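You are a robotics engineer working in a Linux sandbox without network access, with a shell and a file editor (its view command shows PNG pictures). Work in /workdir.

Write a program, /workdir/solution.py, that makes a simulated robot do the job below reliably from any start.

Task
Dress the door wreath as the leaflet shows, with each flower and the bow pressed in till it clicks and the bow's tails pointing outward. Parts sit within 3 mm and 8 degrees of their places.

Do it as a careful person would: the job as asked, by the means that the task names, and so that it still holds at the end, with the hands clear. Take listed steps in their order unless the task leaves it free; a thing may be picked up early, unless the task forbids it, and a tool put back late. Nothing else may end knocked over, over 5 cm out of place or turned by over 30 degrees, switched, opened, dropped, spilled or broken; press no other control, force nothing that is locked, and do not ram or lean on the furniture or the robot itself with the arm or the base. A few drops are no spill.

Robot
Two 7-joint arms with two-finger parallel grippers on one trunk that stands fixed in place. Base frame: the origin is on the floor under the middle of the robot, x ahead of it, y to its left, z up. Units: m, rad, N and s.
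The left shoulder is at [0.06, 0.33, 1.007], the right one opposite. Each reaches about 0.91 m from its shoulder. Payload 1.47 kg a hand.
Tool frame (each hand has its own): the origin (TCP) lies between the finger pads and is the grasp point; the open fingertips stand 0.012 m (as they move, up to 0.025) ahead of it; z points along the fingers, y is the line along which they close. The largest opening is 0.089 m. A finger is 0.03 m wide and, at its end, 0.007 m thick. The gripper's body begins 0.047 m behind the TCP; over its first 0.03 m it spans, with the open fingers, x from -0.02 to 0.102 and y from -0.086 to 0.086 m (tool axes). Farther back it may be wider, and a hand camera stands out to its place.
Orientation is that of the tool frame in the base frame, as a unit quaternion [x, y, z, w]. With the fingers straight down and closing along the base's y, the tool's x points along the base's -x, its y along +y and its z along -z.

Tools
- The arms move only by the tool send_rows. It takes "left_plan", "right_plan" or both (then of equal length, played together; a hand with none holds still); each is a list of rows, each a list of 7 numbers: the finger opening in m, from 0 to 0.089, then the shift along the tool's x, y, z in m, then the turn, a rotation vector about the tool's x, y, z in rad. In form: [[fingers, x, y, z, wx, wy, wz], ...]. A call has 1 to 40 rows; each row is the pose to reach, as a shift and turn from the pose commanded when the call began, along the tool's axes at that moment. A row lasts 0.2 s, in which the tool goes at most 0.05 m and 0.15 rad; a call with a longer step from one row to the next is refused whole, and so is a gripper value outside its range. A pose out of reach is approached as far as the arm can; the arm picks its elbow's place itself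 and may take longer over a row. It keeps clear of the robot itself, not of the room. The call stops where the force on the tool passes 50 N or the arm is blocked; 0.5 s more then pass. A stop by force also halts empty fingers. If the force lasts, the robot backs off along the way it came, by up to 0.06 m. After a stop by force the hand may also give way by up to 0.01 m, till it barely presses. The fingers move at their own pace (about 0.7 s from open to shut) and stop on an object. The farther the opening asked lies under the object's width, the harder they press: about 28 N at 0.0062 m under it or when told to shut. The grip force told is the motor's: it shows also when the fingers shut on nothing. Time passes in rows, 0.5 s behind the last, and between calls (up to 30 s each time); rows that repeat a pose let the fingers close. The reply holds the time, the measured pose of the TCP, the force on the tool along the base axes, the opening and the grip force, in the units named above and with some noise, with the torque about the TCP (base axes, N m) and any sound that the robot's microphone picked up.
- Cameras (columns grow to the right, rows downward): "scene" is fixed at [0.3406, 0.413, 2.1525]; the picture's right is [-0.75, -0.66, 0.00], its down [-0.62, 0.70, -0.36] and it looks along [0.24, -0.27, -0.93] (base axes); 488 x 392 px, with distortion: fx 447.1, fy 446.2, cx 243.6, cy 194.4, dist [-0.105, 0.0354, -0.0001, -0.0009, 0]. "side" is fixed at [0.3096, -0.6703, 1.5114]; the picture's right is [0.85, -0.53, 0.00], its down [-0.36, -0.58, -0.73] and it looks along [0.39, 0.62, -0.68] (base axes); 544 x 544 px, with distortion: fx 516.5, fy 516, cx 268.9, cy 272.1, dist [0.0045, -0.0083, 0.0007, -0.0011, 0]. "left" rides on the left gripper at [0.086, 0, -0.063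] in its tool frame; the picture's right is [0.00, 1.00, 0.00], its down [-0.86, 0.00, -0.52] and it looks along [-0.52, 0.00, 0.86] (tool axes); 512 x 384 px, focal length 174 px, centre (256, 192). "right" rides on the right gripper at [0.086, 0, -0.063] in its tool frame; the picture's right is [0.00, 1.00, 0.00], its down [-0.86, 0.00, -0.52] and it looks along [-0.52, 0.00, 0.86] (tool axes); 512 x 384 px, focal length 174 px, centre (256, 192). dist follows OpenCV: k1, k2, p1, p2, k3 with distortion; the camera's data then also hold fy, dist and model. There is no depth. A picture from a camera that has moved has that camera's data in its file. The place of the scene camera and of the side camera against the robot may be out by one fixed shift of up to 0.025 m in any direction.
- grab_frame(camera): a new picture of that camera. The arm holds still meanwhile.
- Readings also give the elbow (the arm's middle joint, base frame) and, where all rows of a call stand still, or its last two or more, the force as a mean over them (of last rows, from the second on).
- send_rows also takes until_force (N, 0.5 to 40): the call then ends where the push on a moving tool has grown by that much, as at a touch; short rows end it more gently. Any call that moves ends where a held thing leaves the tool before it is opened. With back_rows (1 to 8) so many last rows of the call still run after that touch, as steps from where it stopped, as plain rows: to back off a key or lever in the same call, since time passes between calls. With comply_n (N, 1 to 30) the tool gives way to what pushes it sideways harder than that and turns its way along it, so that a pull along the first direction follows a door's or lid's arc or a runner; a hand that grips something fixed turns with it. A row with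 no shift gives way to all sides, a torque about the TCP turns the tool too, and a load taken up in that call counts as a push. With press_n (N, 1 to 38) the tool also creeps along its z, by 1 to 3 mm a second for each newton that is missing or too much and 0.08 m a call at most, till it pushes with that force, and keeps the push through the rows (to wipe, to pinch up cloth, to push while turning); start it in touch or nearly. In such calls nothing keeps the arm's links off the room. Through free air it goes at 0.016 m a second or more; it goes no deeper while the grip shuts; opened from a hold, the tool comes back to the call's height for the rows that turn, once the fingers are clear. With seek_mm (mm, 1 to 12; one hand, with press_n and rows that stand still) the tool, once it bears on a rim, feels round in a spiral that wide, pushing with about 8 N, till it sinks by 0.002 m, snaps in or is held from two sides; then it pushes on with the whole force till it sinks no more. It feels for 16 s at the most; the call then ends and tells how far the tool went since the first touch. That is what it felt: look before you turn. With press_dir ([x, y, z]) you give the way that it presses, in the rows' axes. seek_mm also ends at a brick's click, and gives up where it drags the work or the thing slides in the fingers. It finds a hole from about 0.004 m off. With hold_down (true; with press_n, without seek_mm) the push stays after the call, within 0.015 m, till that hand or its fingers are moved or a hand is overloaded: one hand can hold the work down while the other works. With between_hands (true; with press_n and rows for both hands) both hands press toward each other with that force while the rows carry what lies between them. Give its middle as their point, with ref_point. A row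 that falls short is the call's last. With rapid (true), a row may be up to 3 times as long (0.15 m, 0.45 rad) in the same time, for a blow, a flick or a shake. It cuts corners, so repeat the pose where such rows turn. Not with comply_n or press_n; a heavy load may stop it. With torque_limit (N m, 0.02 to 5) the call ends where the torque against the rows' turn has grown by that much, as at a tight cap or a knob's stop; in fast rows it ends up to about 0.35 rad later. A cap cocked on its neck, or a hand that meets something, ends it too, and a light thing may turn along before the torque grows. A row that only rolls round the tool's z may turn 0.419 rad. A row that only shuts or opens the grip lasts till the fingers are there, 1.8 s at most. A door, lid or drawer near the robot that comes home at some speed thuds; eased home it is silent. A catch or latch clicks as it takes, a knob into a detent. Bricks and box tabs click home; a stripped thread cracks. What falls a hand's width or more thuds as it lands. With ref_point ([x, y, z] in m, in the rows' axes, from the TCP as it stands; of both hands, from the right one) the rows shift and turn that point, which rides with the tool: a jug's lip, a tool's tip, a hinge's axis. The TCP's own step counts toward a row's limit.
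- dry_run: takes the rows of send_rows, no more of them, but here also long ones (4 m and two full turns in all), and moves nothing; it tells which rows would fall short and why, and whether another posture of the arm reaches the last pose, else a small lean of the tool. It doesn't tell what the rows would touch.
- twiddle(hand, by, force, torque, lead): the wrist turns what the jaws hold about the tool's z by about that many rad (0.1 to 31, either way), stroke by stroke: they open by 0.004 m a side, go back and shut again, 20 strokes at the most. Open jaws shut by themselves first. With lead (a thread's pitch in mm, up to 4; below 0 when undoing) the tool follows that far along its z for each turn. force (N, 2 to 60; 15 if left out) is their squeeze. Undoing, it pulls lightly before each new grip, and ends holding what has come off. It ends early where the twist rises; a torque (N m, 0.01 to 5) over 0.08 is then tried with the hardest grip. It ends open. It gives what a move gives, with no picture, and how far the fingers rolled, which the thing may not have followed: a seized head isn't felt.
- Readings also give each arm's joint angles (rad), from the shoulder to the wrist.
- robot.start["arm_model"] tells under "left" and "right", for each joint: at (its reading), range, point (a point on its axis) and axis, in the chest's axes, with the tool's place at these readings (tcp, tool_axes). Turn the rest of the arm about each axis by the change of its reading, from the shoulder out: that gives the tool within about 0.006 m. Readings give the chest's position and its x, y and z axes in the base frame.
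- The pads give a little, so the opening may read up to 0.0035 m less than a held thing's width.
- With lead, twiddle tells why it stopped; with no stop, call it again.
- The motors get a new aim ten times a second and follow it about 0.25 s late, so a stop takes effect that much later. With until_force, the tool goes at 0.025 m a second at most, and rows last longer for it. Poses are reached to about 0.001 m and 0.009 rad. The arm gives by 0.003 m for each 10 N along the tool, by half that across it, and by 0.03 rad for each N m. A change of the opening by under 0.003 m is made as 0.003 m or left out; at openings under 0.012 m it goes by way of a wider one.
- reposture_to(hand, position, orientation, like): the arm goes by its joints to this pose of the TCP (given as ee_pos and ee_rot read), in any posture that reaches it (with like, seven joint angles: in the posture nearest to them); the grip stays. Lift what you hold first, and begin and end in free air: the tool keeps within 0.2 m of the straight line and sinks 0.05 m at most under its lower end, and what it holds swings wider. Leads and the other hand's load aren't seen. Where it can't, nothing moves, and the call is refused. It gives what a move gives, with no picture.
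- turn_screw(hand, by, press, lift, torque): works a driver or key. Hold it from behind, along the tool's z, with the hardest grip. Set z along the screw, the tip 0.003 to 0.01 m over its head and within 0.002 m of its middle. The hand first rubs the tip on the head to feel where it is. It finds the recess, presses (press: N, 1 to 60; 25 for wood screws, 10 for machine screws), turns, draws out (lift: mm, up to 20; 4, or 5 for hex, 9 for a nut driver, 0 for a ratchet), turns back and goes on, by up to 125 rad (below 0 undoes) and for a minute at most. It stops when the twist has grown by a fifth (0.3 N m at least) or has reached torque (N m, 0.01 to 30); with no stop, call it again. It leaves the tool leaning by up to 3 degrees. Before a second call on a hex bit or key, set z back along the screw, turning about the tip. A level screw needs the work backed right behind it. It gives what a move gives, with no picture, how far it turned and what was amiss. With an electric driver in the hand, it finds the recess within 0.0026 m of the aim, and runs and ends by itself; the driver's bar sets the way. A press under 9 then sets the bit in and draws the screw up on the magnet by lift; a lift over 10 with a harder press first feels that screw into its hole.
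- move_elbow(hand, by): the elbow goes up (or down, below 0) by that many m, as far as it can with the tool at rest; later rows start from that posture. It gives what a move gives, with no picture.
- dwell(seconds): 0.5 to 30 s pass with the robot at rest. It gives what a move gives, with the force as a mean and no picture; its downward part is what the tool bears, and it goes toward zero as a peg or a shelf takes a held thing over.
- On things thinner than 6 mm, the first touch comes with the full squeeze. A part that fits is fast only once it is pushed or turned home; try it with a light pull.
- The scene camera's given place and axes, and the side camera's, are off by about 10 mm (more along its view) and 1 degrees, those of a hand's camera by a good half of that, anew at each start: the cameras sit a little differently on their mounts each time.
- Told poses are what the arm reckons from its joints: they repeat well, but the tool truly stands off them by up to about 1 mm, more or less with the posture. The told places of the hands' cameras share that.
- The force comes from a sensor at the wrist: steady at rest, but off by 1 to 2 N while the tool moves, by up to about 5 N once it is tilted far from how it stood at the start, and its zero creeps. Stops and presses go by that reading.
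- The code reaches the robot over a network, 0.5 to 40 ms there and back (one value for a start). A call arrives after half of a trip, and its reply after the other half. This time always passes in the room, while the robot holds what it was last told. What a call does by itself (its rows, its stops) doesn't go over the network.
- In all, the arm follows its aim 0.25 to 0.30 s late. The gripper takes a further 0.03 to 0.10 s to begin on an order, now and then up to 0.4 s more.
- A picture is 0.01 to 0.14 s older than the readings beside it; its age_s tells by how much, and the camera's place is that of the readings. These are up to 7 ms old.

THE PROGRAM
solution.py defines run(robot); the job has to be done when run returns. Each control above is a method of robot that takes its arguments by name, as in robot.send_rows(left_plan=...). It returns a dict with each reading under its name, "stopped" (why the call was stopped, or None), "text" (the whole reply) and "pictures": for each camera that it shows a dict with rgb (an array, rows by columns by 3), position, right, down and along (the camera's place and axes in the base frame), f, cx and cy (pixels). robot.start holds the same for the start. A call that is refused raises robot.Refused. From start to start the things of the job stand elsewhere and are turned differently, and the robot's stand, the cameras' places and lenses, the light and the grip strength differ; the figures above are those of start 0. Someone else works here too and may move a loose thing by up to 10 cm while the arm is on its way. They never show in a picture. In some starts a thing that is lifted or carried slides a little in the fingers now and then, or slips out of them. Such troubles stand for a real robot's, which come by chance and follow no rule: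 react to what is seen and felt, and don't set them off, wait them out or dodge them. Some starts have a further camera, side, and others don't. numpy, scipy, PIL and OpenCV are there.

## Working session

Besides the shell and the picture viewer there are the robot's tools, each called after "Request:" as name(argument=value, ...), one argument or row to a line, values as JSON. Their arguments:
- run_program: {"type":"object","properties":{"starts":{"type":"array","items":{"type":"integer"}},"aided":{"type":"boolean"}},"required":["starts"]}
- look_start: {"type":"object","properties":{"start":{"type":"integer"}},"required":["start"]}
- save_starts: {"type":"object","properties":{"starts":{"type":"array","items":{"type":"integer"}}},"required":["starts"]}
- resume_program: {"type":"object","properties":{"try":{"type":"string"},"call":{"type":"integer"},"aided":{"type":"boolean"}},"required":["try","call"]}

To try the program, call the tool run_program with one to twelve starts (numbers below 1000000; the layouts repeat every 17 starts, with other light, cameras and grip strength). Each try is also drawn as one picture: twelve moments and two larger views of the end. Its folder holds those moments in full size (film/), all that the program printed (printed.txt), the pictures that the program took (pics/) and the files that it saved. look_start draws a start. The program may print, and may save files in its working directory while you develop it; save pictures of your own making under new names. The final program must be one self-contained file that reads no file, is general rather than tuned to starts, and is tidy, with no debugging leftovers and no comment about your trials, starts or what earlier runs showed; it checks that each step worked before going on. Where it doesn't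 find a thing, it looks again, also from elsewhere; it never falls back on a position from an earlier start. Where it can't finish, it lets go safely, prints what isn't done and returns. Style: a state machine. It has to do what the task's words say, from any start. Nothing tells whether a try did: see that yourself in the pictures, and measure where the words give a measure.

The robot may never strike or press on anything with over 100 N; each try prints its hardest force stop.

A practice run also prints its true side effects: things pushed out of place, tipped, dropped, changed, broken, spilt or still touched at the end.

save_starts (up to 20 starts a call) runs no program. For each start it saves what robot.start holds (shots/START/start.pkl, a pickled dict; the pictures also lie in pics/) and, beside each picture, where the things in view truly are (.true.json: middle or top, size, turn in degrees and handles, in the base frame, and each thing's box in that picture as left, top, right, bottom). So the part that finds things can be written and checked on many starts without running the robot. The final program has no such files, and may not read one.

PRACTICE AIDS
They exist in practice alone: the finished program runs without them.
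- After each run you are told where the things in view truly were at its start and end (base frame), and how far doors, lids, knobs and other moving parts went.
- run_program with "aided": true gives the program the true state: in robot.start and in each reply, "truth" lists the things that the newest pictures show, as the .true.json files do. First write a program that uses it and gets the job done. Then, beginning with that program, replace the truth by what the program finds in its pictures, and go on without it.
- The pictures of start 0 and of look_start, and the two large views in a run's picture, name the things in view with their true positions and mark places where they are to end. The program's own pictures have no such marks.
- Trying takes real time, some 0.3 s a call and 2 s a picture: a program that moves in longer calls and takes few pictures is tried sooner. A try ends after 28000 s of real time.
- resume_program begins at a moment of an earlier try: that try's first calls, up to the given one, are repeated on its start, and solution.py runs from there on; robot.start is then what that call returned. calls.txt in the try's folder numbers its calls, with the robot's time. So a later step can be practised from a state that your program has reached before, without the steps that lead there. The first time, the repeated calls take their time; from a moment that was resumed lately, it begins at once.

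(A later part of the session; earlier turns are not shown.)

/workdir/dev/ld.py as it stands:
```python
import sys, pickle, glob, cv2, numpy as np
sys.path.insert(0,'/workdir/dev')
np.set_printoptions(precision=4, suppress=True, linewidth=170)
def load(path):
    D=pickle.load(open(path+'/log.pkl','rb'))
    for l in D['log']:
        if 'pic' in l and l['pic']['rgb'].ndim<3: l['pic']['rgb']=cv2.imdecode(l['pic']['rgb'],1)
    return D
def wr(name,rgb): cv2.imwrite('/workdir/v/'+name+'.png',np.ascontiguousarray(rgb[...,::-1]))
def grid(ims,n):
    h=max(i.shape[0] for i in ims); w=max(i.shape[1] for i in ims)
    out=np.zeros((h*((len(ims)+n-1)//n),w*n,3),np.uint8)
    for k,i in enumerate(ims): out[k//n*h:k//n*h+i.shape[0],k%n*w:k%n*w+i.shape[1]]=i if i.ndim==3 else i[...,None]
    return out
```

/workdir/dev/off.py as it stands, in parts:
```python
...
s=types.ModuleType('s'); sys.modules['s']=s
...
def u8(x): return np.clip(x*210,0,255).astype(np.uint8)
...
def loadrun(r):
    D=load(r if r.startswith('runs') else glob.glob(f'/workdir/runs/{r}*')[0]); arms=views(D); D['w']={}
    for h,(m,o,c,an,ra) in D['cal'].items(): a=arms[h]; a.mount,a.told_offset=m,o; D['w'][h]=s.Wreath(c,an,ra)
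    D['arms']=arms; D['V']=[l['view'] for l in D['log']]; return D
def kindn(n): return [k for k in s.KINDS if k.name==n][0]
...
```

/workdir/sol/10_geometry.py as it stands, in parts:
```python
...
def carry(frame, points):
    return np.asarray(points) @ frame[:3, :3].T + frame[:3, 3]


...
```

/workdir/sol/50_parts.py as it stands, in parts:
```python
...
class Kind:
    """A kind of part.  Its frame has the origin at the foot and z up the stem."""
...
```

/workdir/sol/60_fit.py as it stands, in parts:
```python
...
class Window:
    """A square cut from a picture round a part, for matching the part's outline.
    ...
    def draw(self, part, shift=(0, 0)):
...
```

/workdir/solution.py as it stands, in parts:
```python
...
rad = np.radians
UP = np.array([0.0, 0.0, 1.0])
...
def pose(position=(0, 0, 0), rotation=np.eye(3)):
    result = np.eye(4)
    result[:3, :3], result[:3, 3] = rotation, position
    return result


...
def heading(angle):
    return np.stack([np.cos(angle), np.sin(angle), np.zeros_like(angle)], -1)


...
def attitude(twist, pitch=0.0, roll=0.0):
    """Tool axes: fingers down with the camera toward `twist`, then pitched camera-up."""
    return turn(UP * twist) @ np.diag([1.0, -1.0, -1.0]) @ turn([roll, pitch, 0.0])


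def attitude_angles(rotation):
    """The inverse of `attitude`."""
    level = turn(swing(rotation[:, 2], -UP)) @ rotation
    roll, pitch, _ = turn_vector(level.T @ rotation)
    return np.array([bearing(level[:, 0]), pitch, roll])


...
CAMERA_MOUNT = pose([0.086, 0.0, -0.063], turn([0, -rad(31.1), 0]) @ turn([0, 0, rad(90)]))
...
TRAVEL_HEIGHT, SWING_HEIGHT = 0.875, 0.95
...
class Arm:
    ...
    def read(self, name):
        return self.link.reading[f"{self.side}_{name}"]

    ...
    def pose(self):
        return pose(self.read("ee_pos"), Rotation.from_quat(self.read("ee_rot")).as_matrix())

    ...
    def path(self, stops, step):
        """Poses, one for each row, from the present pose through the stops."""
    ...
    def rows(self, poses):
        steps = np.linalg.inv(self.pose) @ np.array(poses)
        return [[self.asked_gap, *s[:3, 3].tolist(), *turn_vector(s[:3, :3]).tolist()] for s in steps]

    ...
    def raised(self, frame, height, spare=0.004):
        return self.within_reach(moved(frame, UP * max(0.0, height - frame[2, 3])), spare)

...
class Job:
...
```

Request:
resume_program(
  try="013_start25",
  call=298,
  aided=true,
)

```text
start 25: the program ran to its end; ended at 350 s after 2 calls; force stops 0; side effects: dw gerbera is still touched; picture: runs/014_start25/film.png
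truly, at the start (base frame, m): leaf collar middle [0.873, 0.304, 0.745], turned 131.0 degrees; leaf collar middle [0.733, 0.185, 0.745], turned -168.0 degrees; leaf collar middle [0.729, -0.289, 0.745], turned -11.0 degrees; leaf collar middle [0.86, -0.461, 0.745], turned 134.0 degrees; blue ribbon bow middle [0.747, -0.548, 0.759], turned 85.0 degrees; purple paper rose middle [0.636, -0.223, 0.752], turned 63.0 degrees; red paper gerbera middle [0.497, 0.319, 0.758], turned 148.0 degrees; white paper daisy middle [0.731, 0.395, 0.758], turned -74.0 degrees; pink paper rose middle [0.847, -0.288, 0.752], turned -163.0 degrees; yellow paper gerbera middle [0.509, -0.44, 0.754], turned 57.0 degrees; white paper daisy middle [0.702, 0.297, 0.758], turned 87.0 degrees; white paper daisy middle [0.715, -0.376, 0.758], turned -17.0 degrees; yellow paper gerbera middle [0.601, 0.408, 0.758], turned 79.0 degrees; pink paper rose middle [0.555, 0.23, 0.766], turned -87.0 degrees; white paper daisy middle [0.56, -0.278, 0.762], turned -90.0 degrees; red paper gerbera middle [0.631, -0.527, 0.758], turned -113.0 degrees
truly, at the end (base frame, m): leaf collar middle [0.769, 0.029, 0.766], turned 106.0 degrees; leaf collar middle [0.612, 0.049, 0.766], turned 180.0 degrees; leaf collar middle [0.77, -0.13, 0.766], turned -2.0 degrees; leaf collar middle [0.611, -0.148, 0.766], turned 158.0 degrees; blue ribbon bow middle [0.747, -0.548, 0.759], turned 85.0 degrees; purple paper rose middle [0.636, -0.223, 0.752], turned 63.0 degrees; red paper gerbera middle [0.497, 0.319, 0.758], turned 148.0 degrees; white paper daisy middle [0.731, 0.395, 0.758], turned -74.0 degrees; pink paper rose middle [0.847, -0.288, 0.752], turned -163.0 degrees; yellow paper gerbera middle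 [0.533, -0.169, 0.904], turned 126.0 degrees; white paper daisy middle [0.702, 0.297, 0.758], turned 87.0 degrees; white paper daisy middle [0.715, -0.376, 0.758], turned -17.0 degrees; yellow paper gerbera middle [0.601, 0.408, 0.758], turned 79.0 degrees; pink paper rose middle [0.555, 0.23, 0.766], turned -87.0 degrees; white paper daisy middle [0.56, -0.278, 0.762], turned -90.0 degrees; red paper gerbera middle [0.631, -0.527, 0.758], turned -113.0 degrees
time_s: 349.6
left_ee_pos: [0.5152, -0.0332, 0.8356]
left_ee_rot: [0.707, -0.492, 0.415, 0.292]
left_contact_force: [0.1, 0.2, 0.1]
left_torque: [-0.03, 0.01, 0.01]
left_finger_gap: 0.0
left_grasp_force: 23.0
left_joint angles: [0.932, 0.417, -0.436, 2.21, 2.105, 0.826, -2.485]
left_elbow: [0.175, 0.2131, 1.2558]
right_ee_pos: [0.5342, -0.1631, 0.9292]
right_ee_rot: [0.817, 0.558, -0.121, 0.083]
right_contact_force: [-0.1, 0.0, 0.1]
right_torque: [0.02, 0.0, 0.02]
right_finger_gap: 0.0507
right_grasp_force: 8.3
right_joint angles: [0.475, 1.021, -0.138, 0.677, 3.046, -1.651, 2.335]
right_elbow: [0.3099, -0.2099, 1.116]
right hand out of reach, approached as far as the arm can: row 11 (row 11
left [ 0.515 -0.033  0.836] [-69.668  61.005  -0.316] [0.932, 0.417, -0.436, 2.21, 2.105, 0.826, -2.485] [0.175, 0.2131, 1.2558]
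right [ 0.534 -0.163  0.929] [ 68.665 -16.872  -0.034] [0.475, 1.021, -0.138, 0.677, 3.046, -1.651, 2.335] [0.3099, -0.2099, 1.116]
time_s: 350.4
left_ee_pos: [0.5152, -0.0332, 0.8356]
left_ee_rot: [0.707, -0.492, 0.415, 0.292]
left_contact_force: [0.2, 0.3, 0.3]
left_mean force: [0.04, 0.34, 0.0]
left_torque: [-0.01, 0.02, -0.01]
left_finger_gap: 0.0
left_grasp_force: 22.4
left_joint angles: [0.932, 0.417, -0.436, 2.21, 2.105, 0.826, -2.485]
left_elbow: [0.175, 0.2131, 1.2558]
right_ee_pos: [0.5342, -0.1629, 0.9292]
right_ee_
[ 0.534 -0.163  0.929] [ 68.826 -16.876  -0.01 ]
right hand would fall short: row 1 (row 1: joint 5, 6 at its end (1 is at the shoulder); short by 0.017 m and 0.0 rad; another posture of the arm reaches the last pose)
```

```bash
cd /workdir && cat sol/*.py > solution.py; cat >> solution.py <<'EOF'

def run(robot):
    np.set_printoptions(precision=3, suppress=True, linewidth=200)
    j=Job(robot); print(robot.start['text'].split('\n')[-1][:300])
    for a in j.arms: print(a.side,a.pose[:3,3],np.degrees(attitude_angles(a.pose[:3,:3])),a.read('joint angles'),a.read('elbow'))
    w=j.arms[1]; w.asked_gap=0
    station=np.array([0.56,0.25,0.885])
    for sg in (70,55,40):
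        sight, dip = rad(sg), rad(22)
        eye = station - 0.15 * (np.cos(dip) * heading(sight) - np.sin(dip) * UP)
        rotation = attitude(sight, rad(61)); goal=pose(eye - rotation @ CAMERA_MOUNT[:3, 3], rotation)
        for stops in ([w.raised(w.pose, TRAVEL_HEIGHT), w.raised(goal, TRAVEL_HEIGHT), goal],[goal]):
            poses=w.path(stops,0.1); print(sg,len(poses),goal[:3,3],robot.dry_run(right_plan=w.rows(poses))['text'][:330])
    print(' '*1200)
EOF
```

```text
(no output)
```

Request:
resume_program(
  try="013_start18",
  call=1176,
  aided=true,
)

```text
start 18: the program ran to its end; ended at 1480 s after 6 calls; force stops 0; side effects: dw daisy is still touched; picture: runs/015_start18/film.png
truly, at the start (base frame, m): leaf collar middle [0.745, 0.468, 0.745], turned -179.0 degrees; leaf collar middle [0.778, 0.373, 0.745], turned -3.0 degrees; leaf collar middle [0.745, -0.065, 0.745], turned -26.0 degrees; leaf collar middle [0.729, -0.169, 0.745], turned -3.0 degrees; blue ribbon bow middle [0.62, -0.383, 0.759], turned 25.0 degrees; purple paper rose middle [0.54, -0.341, 0.752], turned 38.0 degrees; red paper gerbera middle [0.669, 0.639, 0.758], turned 76.0 degrees; white paper daisy middle [0.835, 0.474, 0.758], turned -58.0 degrees; pink paper rose middle [0.857, -0.099, 0.752], turned -63.0 degrees; yellow paper gerbera middle [0.544, -0.211, 0.762], turned -91.0 degrees; white paper daisy middle [0.631, 0.326, 0.753], turned 104.0 degrees; white paper daisy middle [0.621, -0.068, 0.762], turned -91.0 degrees; yellow paper gerbera middle [0.636, 0.522, 0.762], turned -90.0 degrees; pink paper rose middle [0.576, 0.326, 0.752], turned 5.0 degrees; white paper daisy middle [0.545, -0.067, 0.762], turned -91.0 degrees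; red paper gerbera middle [0.621, -0.14, 0.762], turned -91.0 degrees
truly, at the end (base frame, m): leaf collar middle [0.611, 0.25, 0.766], turned 160.0 degrees; leaf collar middle [0.769, 0.23, 0.766], turned -17.0 degrees; leaf collar middle [0.612, 0.052, 0.766], turned -15.0 degrees; leaf collar middle [0.77, 0.071, 0.766], turned 18.0 degrees; blue ribbon bow middle [0.62, -0.383, 0.759], turned 25.0 degrees; purple paper rose middle [0.574, 0.094, 0.77], turned 114.0 degrees; red paper gerbera middle [0.611, 0.249, 0.77], turned 41.0 degrees; white paper daisy middle [0.835, 0.474, 0.758], turned -58.0 degrees; pink paper rose middle [0.723, 0.038, 0.77], turned -135.0 degrees; yellow paper gerbera middle [0.77, 0.071, 0.77], turned -100.0 degrees; white paper daisy middle [0.557, 0.243, 0.87], turned -109.0 degrees; white paper daisy middle [0.666, 0.031, 0.766], turned -97.0 degrees; yellow paper gerbera middle [0.769, 0.23, 0.77], turned -115.0 degrees; pink paper rose middle [0.722, 0.263, 0.77], turned 126.0 degrees; white paper daisy middle [0.796, 0.122, 0.766], turned -84.0 degrees; red paper gerbera middle [0.612, 0.051, 0.77], turned -75.0 degrees
2] [0.118, 0.0781, 1.1551]
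right [ 0.45  -0.4    0.979] [-0.116 19.923  0.135] [2.08, 0.688, -2.386, 2.541, 0.747, 0.918, -0.759] [0.015, -0.1762, 1.2579]
70 12 [0.517 0.132 0.835] right hand would fall short: row 12 (row 12: joint 1, 7 at its end (1 is at the shoulder); short by 0.009 m and 0.0 rad; another posture of the arm reaches the last pose)
70 11 [0.517 0.132 0.835] right hand would fall short: row 11 (row 11: joint 1, 7 at its end (1 is at the shoulder); short by 0.01 m and 0.017 rad; another posture of the arm reaches the last pose)
55 11 [0.488 0.147 0.835] right hand would fall short: row 9, 10, 11 (row 9: the arm would meet the other arm; short by 0.007 m and 0.017 rad; another posture of the arm reaches the last pose)
55 10 [0.488 0.147 0.835] right hand would fall short: row 9 (row 9: the arm would meet the other arm; short by 0.028 m and 0.052 rad; another posture of the arm reaches the last pose)
40 9 [0.464 0.169 0.835] right hand would fall short: row 8, 9 (row 8: the arm would meet the other arm; short by 0.024 m and 0.035 rad; another posture of the arm reaches the last pose)
40 8 [0.464 0.169 0.835] right hand would fall short: row 8 (row 8: the arm would meet the other arm; short by 0.052 m and 0.105 rad; another posture of the arm reaches the last pose)
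```

```bash
cd /workdir && cat runs/015_start18/printed.txt
```

```text
chest axes: [[1.0, 0.0, 0.0], [0.0, 1.0, 0.0], [0.0, 0.0, 1.0]]
left [0.556 0.242 0.896] [69.984 17.513 -0.047] [1.552, 1.044, -1.571, 2.011, 0.845, 1.152, 0.892] [0.118, 0.0781, 1.1551]
right [ 0.45  -0.4    0.979] [-0.116 19.923  0.135] [2.08, 0.688, -2.386, 2.541, 0.747, 0.918, -0.759] [0.015, -0.1762, 1.2579]
70 12 [0.517 0.132 0.835] right hand would fall short: row 12 (row 12: joint 1, 7 at its end (1 is at the shoulder); short by 0.009 m and 0.0 rad; another posture of the arm reaches the last pose)
70 11 [0.517 0.132 0.835] right hand would fall short: row 11 (row 11: joint 1, 7 at its end (1 is at the shoulder); short by 0.01 m and 0.017 rad; another posture of the arm reaches the last pose)
55 11 [0.488 0.147 0.835] right hand would fall short: row 9, 10, 11 (row 9: the arm would meet the other arm; short by 0.007 m and 0.017 rad; another posture of the arm reaches the last pose)
55 10 [0.488 0.147 0.835] right hand would fall short: row 9 (row 9: the arm would meet the other arm; short by 0.028 m and 0.052 rad; another posture of the arm reaches the last pose)
40 9 [0.464 0.169 0.835] right hand would fall short: row 8, 9 (row 8: the arm would meet the other arm; short by 0.024 m and 0.035 rad; another posture of the arm reaches the last pose)
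40 8 [0.464 0.169 0.835] right hand would fall short: row 8 (row 8: the arm would meet the other arm; short by 0.052 m and 0.105 rad; another posture of the arm reaches the last pose)
                                                                                                                                                                                                                                                                                                                                                                                                                                                                                                                                                                                                                                                                                                                                                                                                                                                                                                                                                                                                                                                                                                                                                                                                                                                
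```

```bash
cd /workdir && python - <<'EOF'
import re,glob,collections
for f in sorted(glob.glob('runs/01[23]*/printed.txt')):
    A=collections.defaultdict(list)
    for m in re.finditer(r'pick (\w)[^=]*?grip (\w+) w(\S+) asked (\S+) gap (\S+) f (\S+)',open(f).read()):
        w,a,g,F=[float(m[i]) for i in (3,4,5,6)]
        A[w].append(f"{m[1]}{(w-a)*1e3:.0f}/{(w-g)*1e3:.1f}/{F:.0f}({F/max(g-a,1e-4)/1e3:.1f})")
    print(f.split('/')[1])
    for w,v in A.items(): print('  ',w,' '.join(v))
EOF
```

```text
012_start0
   0.0215 l3/1.5/18(10.9) l3/1.5/18(10.8) r3/1.5/18(10.6) r3/1.2/18(9.1)
   0.0515 r3/1.1/7(3.4) r3/0.3/9(3.1)
013_start18
   0.0215 l3/1.0/17(7.9) l3/0.6/18(6.8) r3/0.6/18(6.9) r3/0.6/18(6.8)
   0.0515 r0/0.2/7(74.0) r3/0.2/7(2.2) l3/0.7/8(3.2) l3/0.7/8(3.0)
   0.0352 l3/0.4/8(2.7) l3/0.0/9(2.7) l3/0.4/5(1.9) l3/0.4/7(2.5) l3/0.9/7(3.2) l3/0.9/5(2.0) r3/1.1/6(3.0) l3/0.9/5(2.2) r3/0.4/8(2.9) l3/0.0/8(2.7)
   0.0433 r3/0.4/8(3.0) r3/0.4/7(2.6) l3/0.8/6(2.4) l3/0.4/7(2.4) l3/0.4/8(2.7)
013_start19
   0.0215 l3/0.8/17(7.2) l3/0.8/18(7.4) r3/0.8/16(6.8) r3/0.8/18(7.5)
   0.0515 r6/1.5/11(2.4) r3/-0.2/6(1.7) l3/0.7/6(2.4) l3/0.7/6(2.2)
   0.0352 l3/0.4/5(1.8) l6/1.2/12(2.3)
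013_start21
   0.0215 l3/1.0/18(8.4) l3/0.7/19(7.4) r3/1.5/17(10.0) r3/1.0/18(8.2)
   0.0515 r3/0.0/9(2.9) r3/1.0/7(3.3) l3/0.3/10(3.4)
013_start24
   0.0215 l3/1.4/18(10.3) l3/1.4/18(10.2) r3/1.4/18(9.9) r3/1.1/18(8.5)
   0.0515 r3/0.2/12(4.2) r3/0.8/8(3.5) l3/0.8/9(3.6) l3/0.8/7(2.8)
   0.0352 l3/0.7/5(2.2) l6/1.9/16(3.7) l3/0.7/8(3.0) l3/1.3/7(3.6) l3/0.7/7(2.9) l3/0.7/5(2.1) l3/0.7/7(3.0) l3/0.7/6(2.5) l3/0.7/8(3.2) l3/0.7/6(2.6) l3/0.7/8(3.0) l3/0.7/7(2.9) l3/0.4/9(3.1) l3/0.1/11(3.6) l3/0.1/11(3.5)
013_start25
   0.0215 l3/0.8/18(7.7) l3/0.8/18(7.6) r3/0.8/16(6.5) r3/1.5/16(9.7)
   0.0515 r3/0.8/9(3.6)
013_start27
   0.0215 l3/0.8/17(7.2) l3/0.8/19(7.8) r3/1.4/18(10.1) r3/1.1/18(8.6)
   0.0515 r3/1.2/5(2.6) r3/0.3/7(2.3) l3/0.7/6(2.5) l3/1.2/5(2.6)
   0.0352 l3/0.4/5(1.8) l3/0.9/6(2.4) r3/0.4/6(2.0) r3/0.0/8(2.4) r3/0.0/6(1.8) r3/0.0/7(2.2) r9/6.5/9(3.1) r3/0.4/5(1.9) r3/0.0/6(1.8) r3/0.9/5(2.0) r3/0.0/7(2.2) r3/-0.3/9(2.5) r3/0.9/5(2.0)
   0.0433 r0/1.0/8(82.0) r3/1.0/5(2.4)
```

```bash
cd /workdir && cat > dev/v11.py <<'EOF'
from off import *
import re,collections
def sil(w,part):
    K=s.Kind('',('green',),[(p,0) for p,c in w.kind.pieces],w.kind.head,0,0,0,[]); k=w.kind; w.kind=K; d=w.draw(part)[...,0]; w.kind=k; return d
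def slide(k,held,a,b):
    W=[s.Window(v,k,s.carry(held,k.head),v.tool) for v in (a,b)]
    mask=cv2.erode((sil(W[0],held)>0.9).astype(np.uint8),np.ones((3,3)))
    T=[]
    for w in W:
        g=np.log(w.rgb.sum(-1)+0.1); t=cv2.GaussianBlur(g,(0,0),0.7)-cv2.GaussianBlur(g,(0,0),2.5); T.append(t/np.sqrt(cv2.GaussianBlur(t*t,(0,0),4)+1e-4))
    m=mask>0; ncc=np.corrcoef(T[0][m],T[1][m])[0,1]
    try:
        cc,M=cv2.findTransformECC(T[0],T[1],np.eye(2,3,dtype=np.float32),cv2.MOTION_AFFINE,(3,30,1e-4),mask,3)
        P=np.argwhere(m)[:,::-1]; d=np.linalg.norm(P@M[:,:2].T+M[:,2]-P,axis=1); d=np.sqrt(np.mean(d**2))
    except cv2.error: cc,d=0,9
    return ncc,cc,d,[u8(w.rgb) for w in W]
A=collections.defaultdict(list); B=[]; ims=[]
for r in sorted(glob.glob('/workdir/runs/013*')):
    D=loadrun('runs/'+r.split('/')[-1]); L=D['log']; H=[f for f in D['fits'] if f['what']=='held' and f['q']>0.45]
    for f,g in zip(H,H[1:]+[None]):
        k=kindn(f['kind']); n=f['own']
        if n+1<len(L) and L[n+1]['tag']=='insert':
            R=slide(k,f['part'],D['V'][n],D['V'][n+1]); A[k.name].append(R[:3])
            if R[2]>0.4: ims+=R[3]; print('still?',r[-2:],n,k.name,np.round(R[:3],2))
        if g and g['kind']==f['kind'] and all(l['tag'] in ('measure','insert') for l in L[n:g['own']]):
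            R=slide(k,f['part'],D['V'][n],D['V'][g['own']])
            print('moved',r[-2:],k.name,'foot',round(np.linalg.norm((g['part']-f['part'])[:3,3])*1000,1),np.round(R[:3],2))
for k,v in A.items(): v=np.array(v); print(k,len(v),np.median(v,0).round(2),v.min(0).round(2),v.max(0).round(2))
if ims: wr('a',cv2.resize(grid(ims[:40],10),None,fx=1.3,fy=1.3))
EOF
python dev/v11.py
```

```text
still? 18 36 collar [0.94 0.94 0.63]
still? 18 50 collar [0.78 0.77 0.56]
still? 18 60 collar [0.9  0.91 0.56]
still? 18 70 yellow gerbera [0.68 0.56 1.54]
still? 18 80 red gerbera [0.74 0.69 0.49]
still? 18 110 pink rose [0.7  0.28 4.7 ]
still? 18 120 pink rose [0.54 0.6  1.49]
still? 18 130 pink rose [0.64 0.65 0.9 ]
still? 18 140 pink rose [0.68 0.73 1.2 ]
still? 18 150 purple rose [0.56 0.   9.  ]
still? 18 160 purple rose [0.68 0.69 0.71]
still? 18 170 pink rose [0.68 0.69 0.48]
still? 18 180 pink rose [0.73 0.77 0.96]
still? 18 190 purple rose [0.67 0.71 1.63]
still? 18 200 purple rose [0.69 0.73 0.72]
still? 18 210 daisy [0.78 0.82 0.45]
still? 18 230 daisy [0.75 0.81 0.52]
still? 18 240 daisy [0.83 0.87 0.57]
still? 18 253 daisy [0.78 0.83 0.62]
still? 19 46 collar [0.75 0.79 0.78]
still? 19 56 collar [0.92 0.94 0.44]
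still? 19 96 red gerbera [0.8  0.82 0.61]
still? 19 106 pink rose [0.55 0.42 5.95]
moved 19 pink rose foot 4.1 [0.27 0.   9.  ]
still? 19 110 pink rose [0.55 0.53 3.66]
still? 21 36 collar [0.89 0.89 0.62]
still? 21 46 collar [0.84 0.88 0.44]
still? 21 56 collar [0.87 0.83 0.44]
still? 21 76 red gerbera [0.87 0.85 0.46]
moved 21 yellow gerbera foot 12.7 [0.11 0.36 3.53]
moved 21 yellow gerbera foot 6.3 [0.23 0.92 2.54]
moved 21 yellow gerbera foot 4.6 [-0.17  0.    9.  ]
still? 24 26 collar [0.86 0.92 0.45]
still? 24 56 collar [0.87 0.88 0.5 ]
still? 24 106 pink rose [0.59 0.54 0.67]
still? 24 116 purple rose [0.5  0.43 1.59]
still? 24 126 purple rose [0.74 0.75 1.12]
still? 24 136 purple rose [0.8  0.82 0.49]
still? 24 146 purple rose [0.78 0.79 0.43]
still? 24 166 purple rose [0.68 0.73 1.25]
still? 24 176 purple rose [0.71 0.71 0.89]
still? 24 196 purple rose [0.78 0.78 0.44]
still? 24 206 purple rose [0.76 0.76 0.58]
still? 24 216 purple rose [0.66 0.69 0.93]
still? 24 226 purple rose [0.75 0.75 0.53]
still? 24 236 purple rose [0.74 0.74 0.55]
still? 24 246 purple rose [0.66 0.69 0.94]
still? 25 26 collar [0.81 0.79 0.49]
still? 25 46 collar [0.74 0.77 0.45]
still? 27 26 collar [0.84 0.86 0.83]
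still? 27 46 collar [0.86 0.88 0.43]
still? 27 76 red gerbera [0.8  0.78 0.55]
still? 27 106 pink rose [0.83 0.89 1.25]
still? 27 120 purple rose [0.84 0.   9.  ]
still? 27 130 pink rose [0.57 0.58 0.83]
still? 27 140 pink rose [0.63 0.68 0.86]
still? 27 150 pink rose [0.67 0.66 0.6 ]
still? 27 160 pink rose [0.6 0.  9. ]
still? 27 170 purple rose [0.9  0.88 1.37]
still? 27 180 purple rose [0.75 0.84 1.97]
still? 27 190 purple rose [0.79 0.8  0.78]
still? 27 200 purple rose [0.74 0.   9.  ]
still? 27 210 purple rose [0.77 0.76 0.86]
still? 27 220 purple rose [0.75 0.79 1.07]
still? 27 230 purple rose [0.65 0.64 1.35]
still? 27 240 daisy [0.75 0.82 0.64]
still? 27 257 daisy [0.71 0.73 1.14]
moved 27 daisy foot 0.7 [0.98 0.98 0.12]
still? 27 261 daisy [0.71 0.72 1.06]
moved 27 daisy foot 0.5 [0.98 0.99 0.17]
still? 27 265 daisy [0.71 0.73 1.01]
moved 27 daisy foot 0.6 [0.97 0.98 0.22]
still? 27 269 daisy [0.72 0.73 1.02]
moved 27 daisy foot 1.3 [0.98 0.99 0.11]
still? 27 273 daisy [0.72 0.74 0.98]
moved 27 daisy foot 1.1 [0.98 0.98 0.14]
still? 27 277 daisy [0.72 0.74 1.1 ]
moved 27 daisy foot 0.6 [0.97 0.97 0.25]
still? 27 281 daisy [0.71 0.75 0.91]
moved 27 daisy foot 1.2 [0.97 0.98 0.29]
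still? 27 285 daisy [0.72 0.75 0.86]
moved 27 daisy foot 1.3 [0.96 0.96 0.26]
still? 27 289 daisy [0.68 0.71 0.88]
moved 27 daisy foot 1.4 [0.97 0.98 0.14]
still? 27 293 daisy [0.7  0.72 0.97]
moved 27 daisy foot 0.4 [0.96 0.97 0.28]
still? 27 297 daisy [0.74 0.78 0.74]
collar 24 [0.87 0.88 0.44] [0.74 0.77 0.13] [0.97 0.98 0.83]
yellow gerbera 10 [0.88 0.89 0.16] [0.68 0.56 0.08] [0.92 0.93 1.54]
red gerbera 9 [0.84 0.82 0.36] [0.74 0.69 0.23] [0.91 0.92 0.61]
pink rose 14 [0.64 0.63 1.08] [0.54 0.   0.48] [0.83 0.89 9.  ]
purple rose 26 [0.74 0.73 0.91] [0.5  0.   0.36] [0.9  0.88 9.  ]
daisy 17 [0.72 0.75 0.88] [0.68 0.71 0.07] [0.93 0.94 1.14]
```

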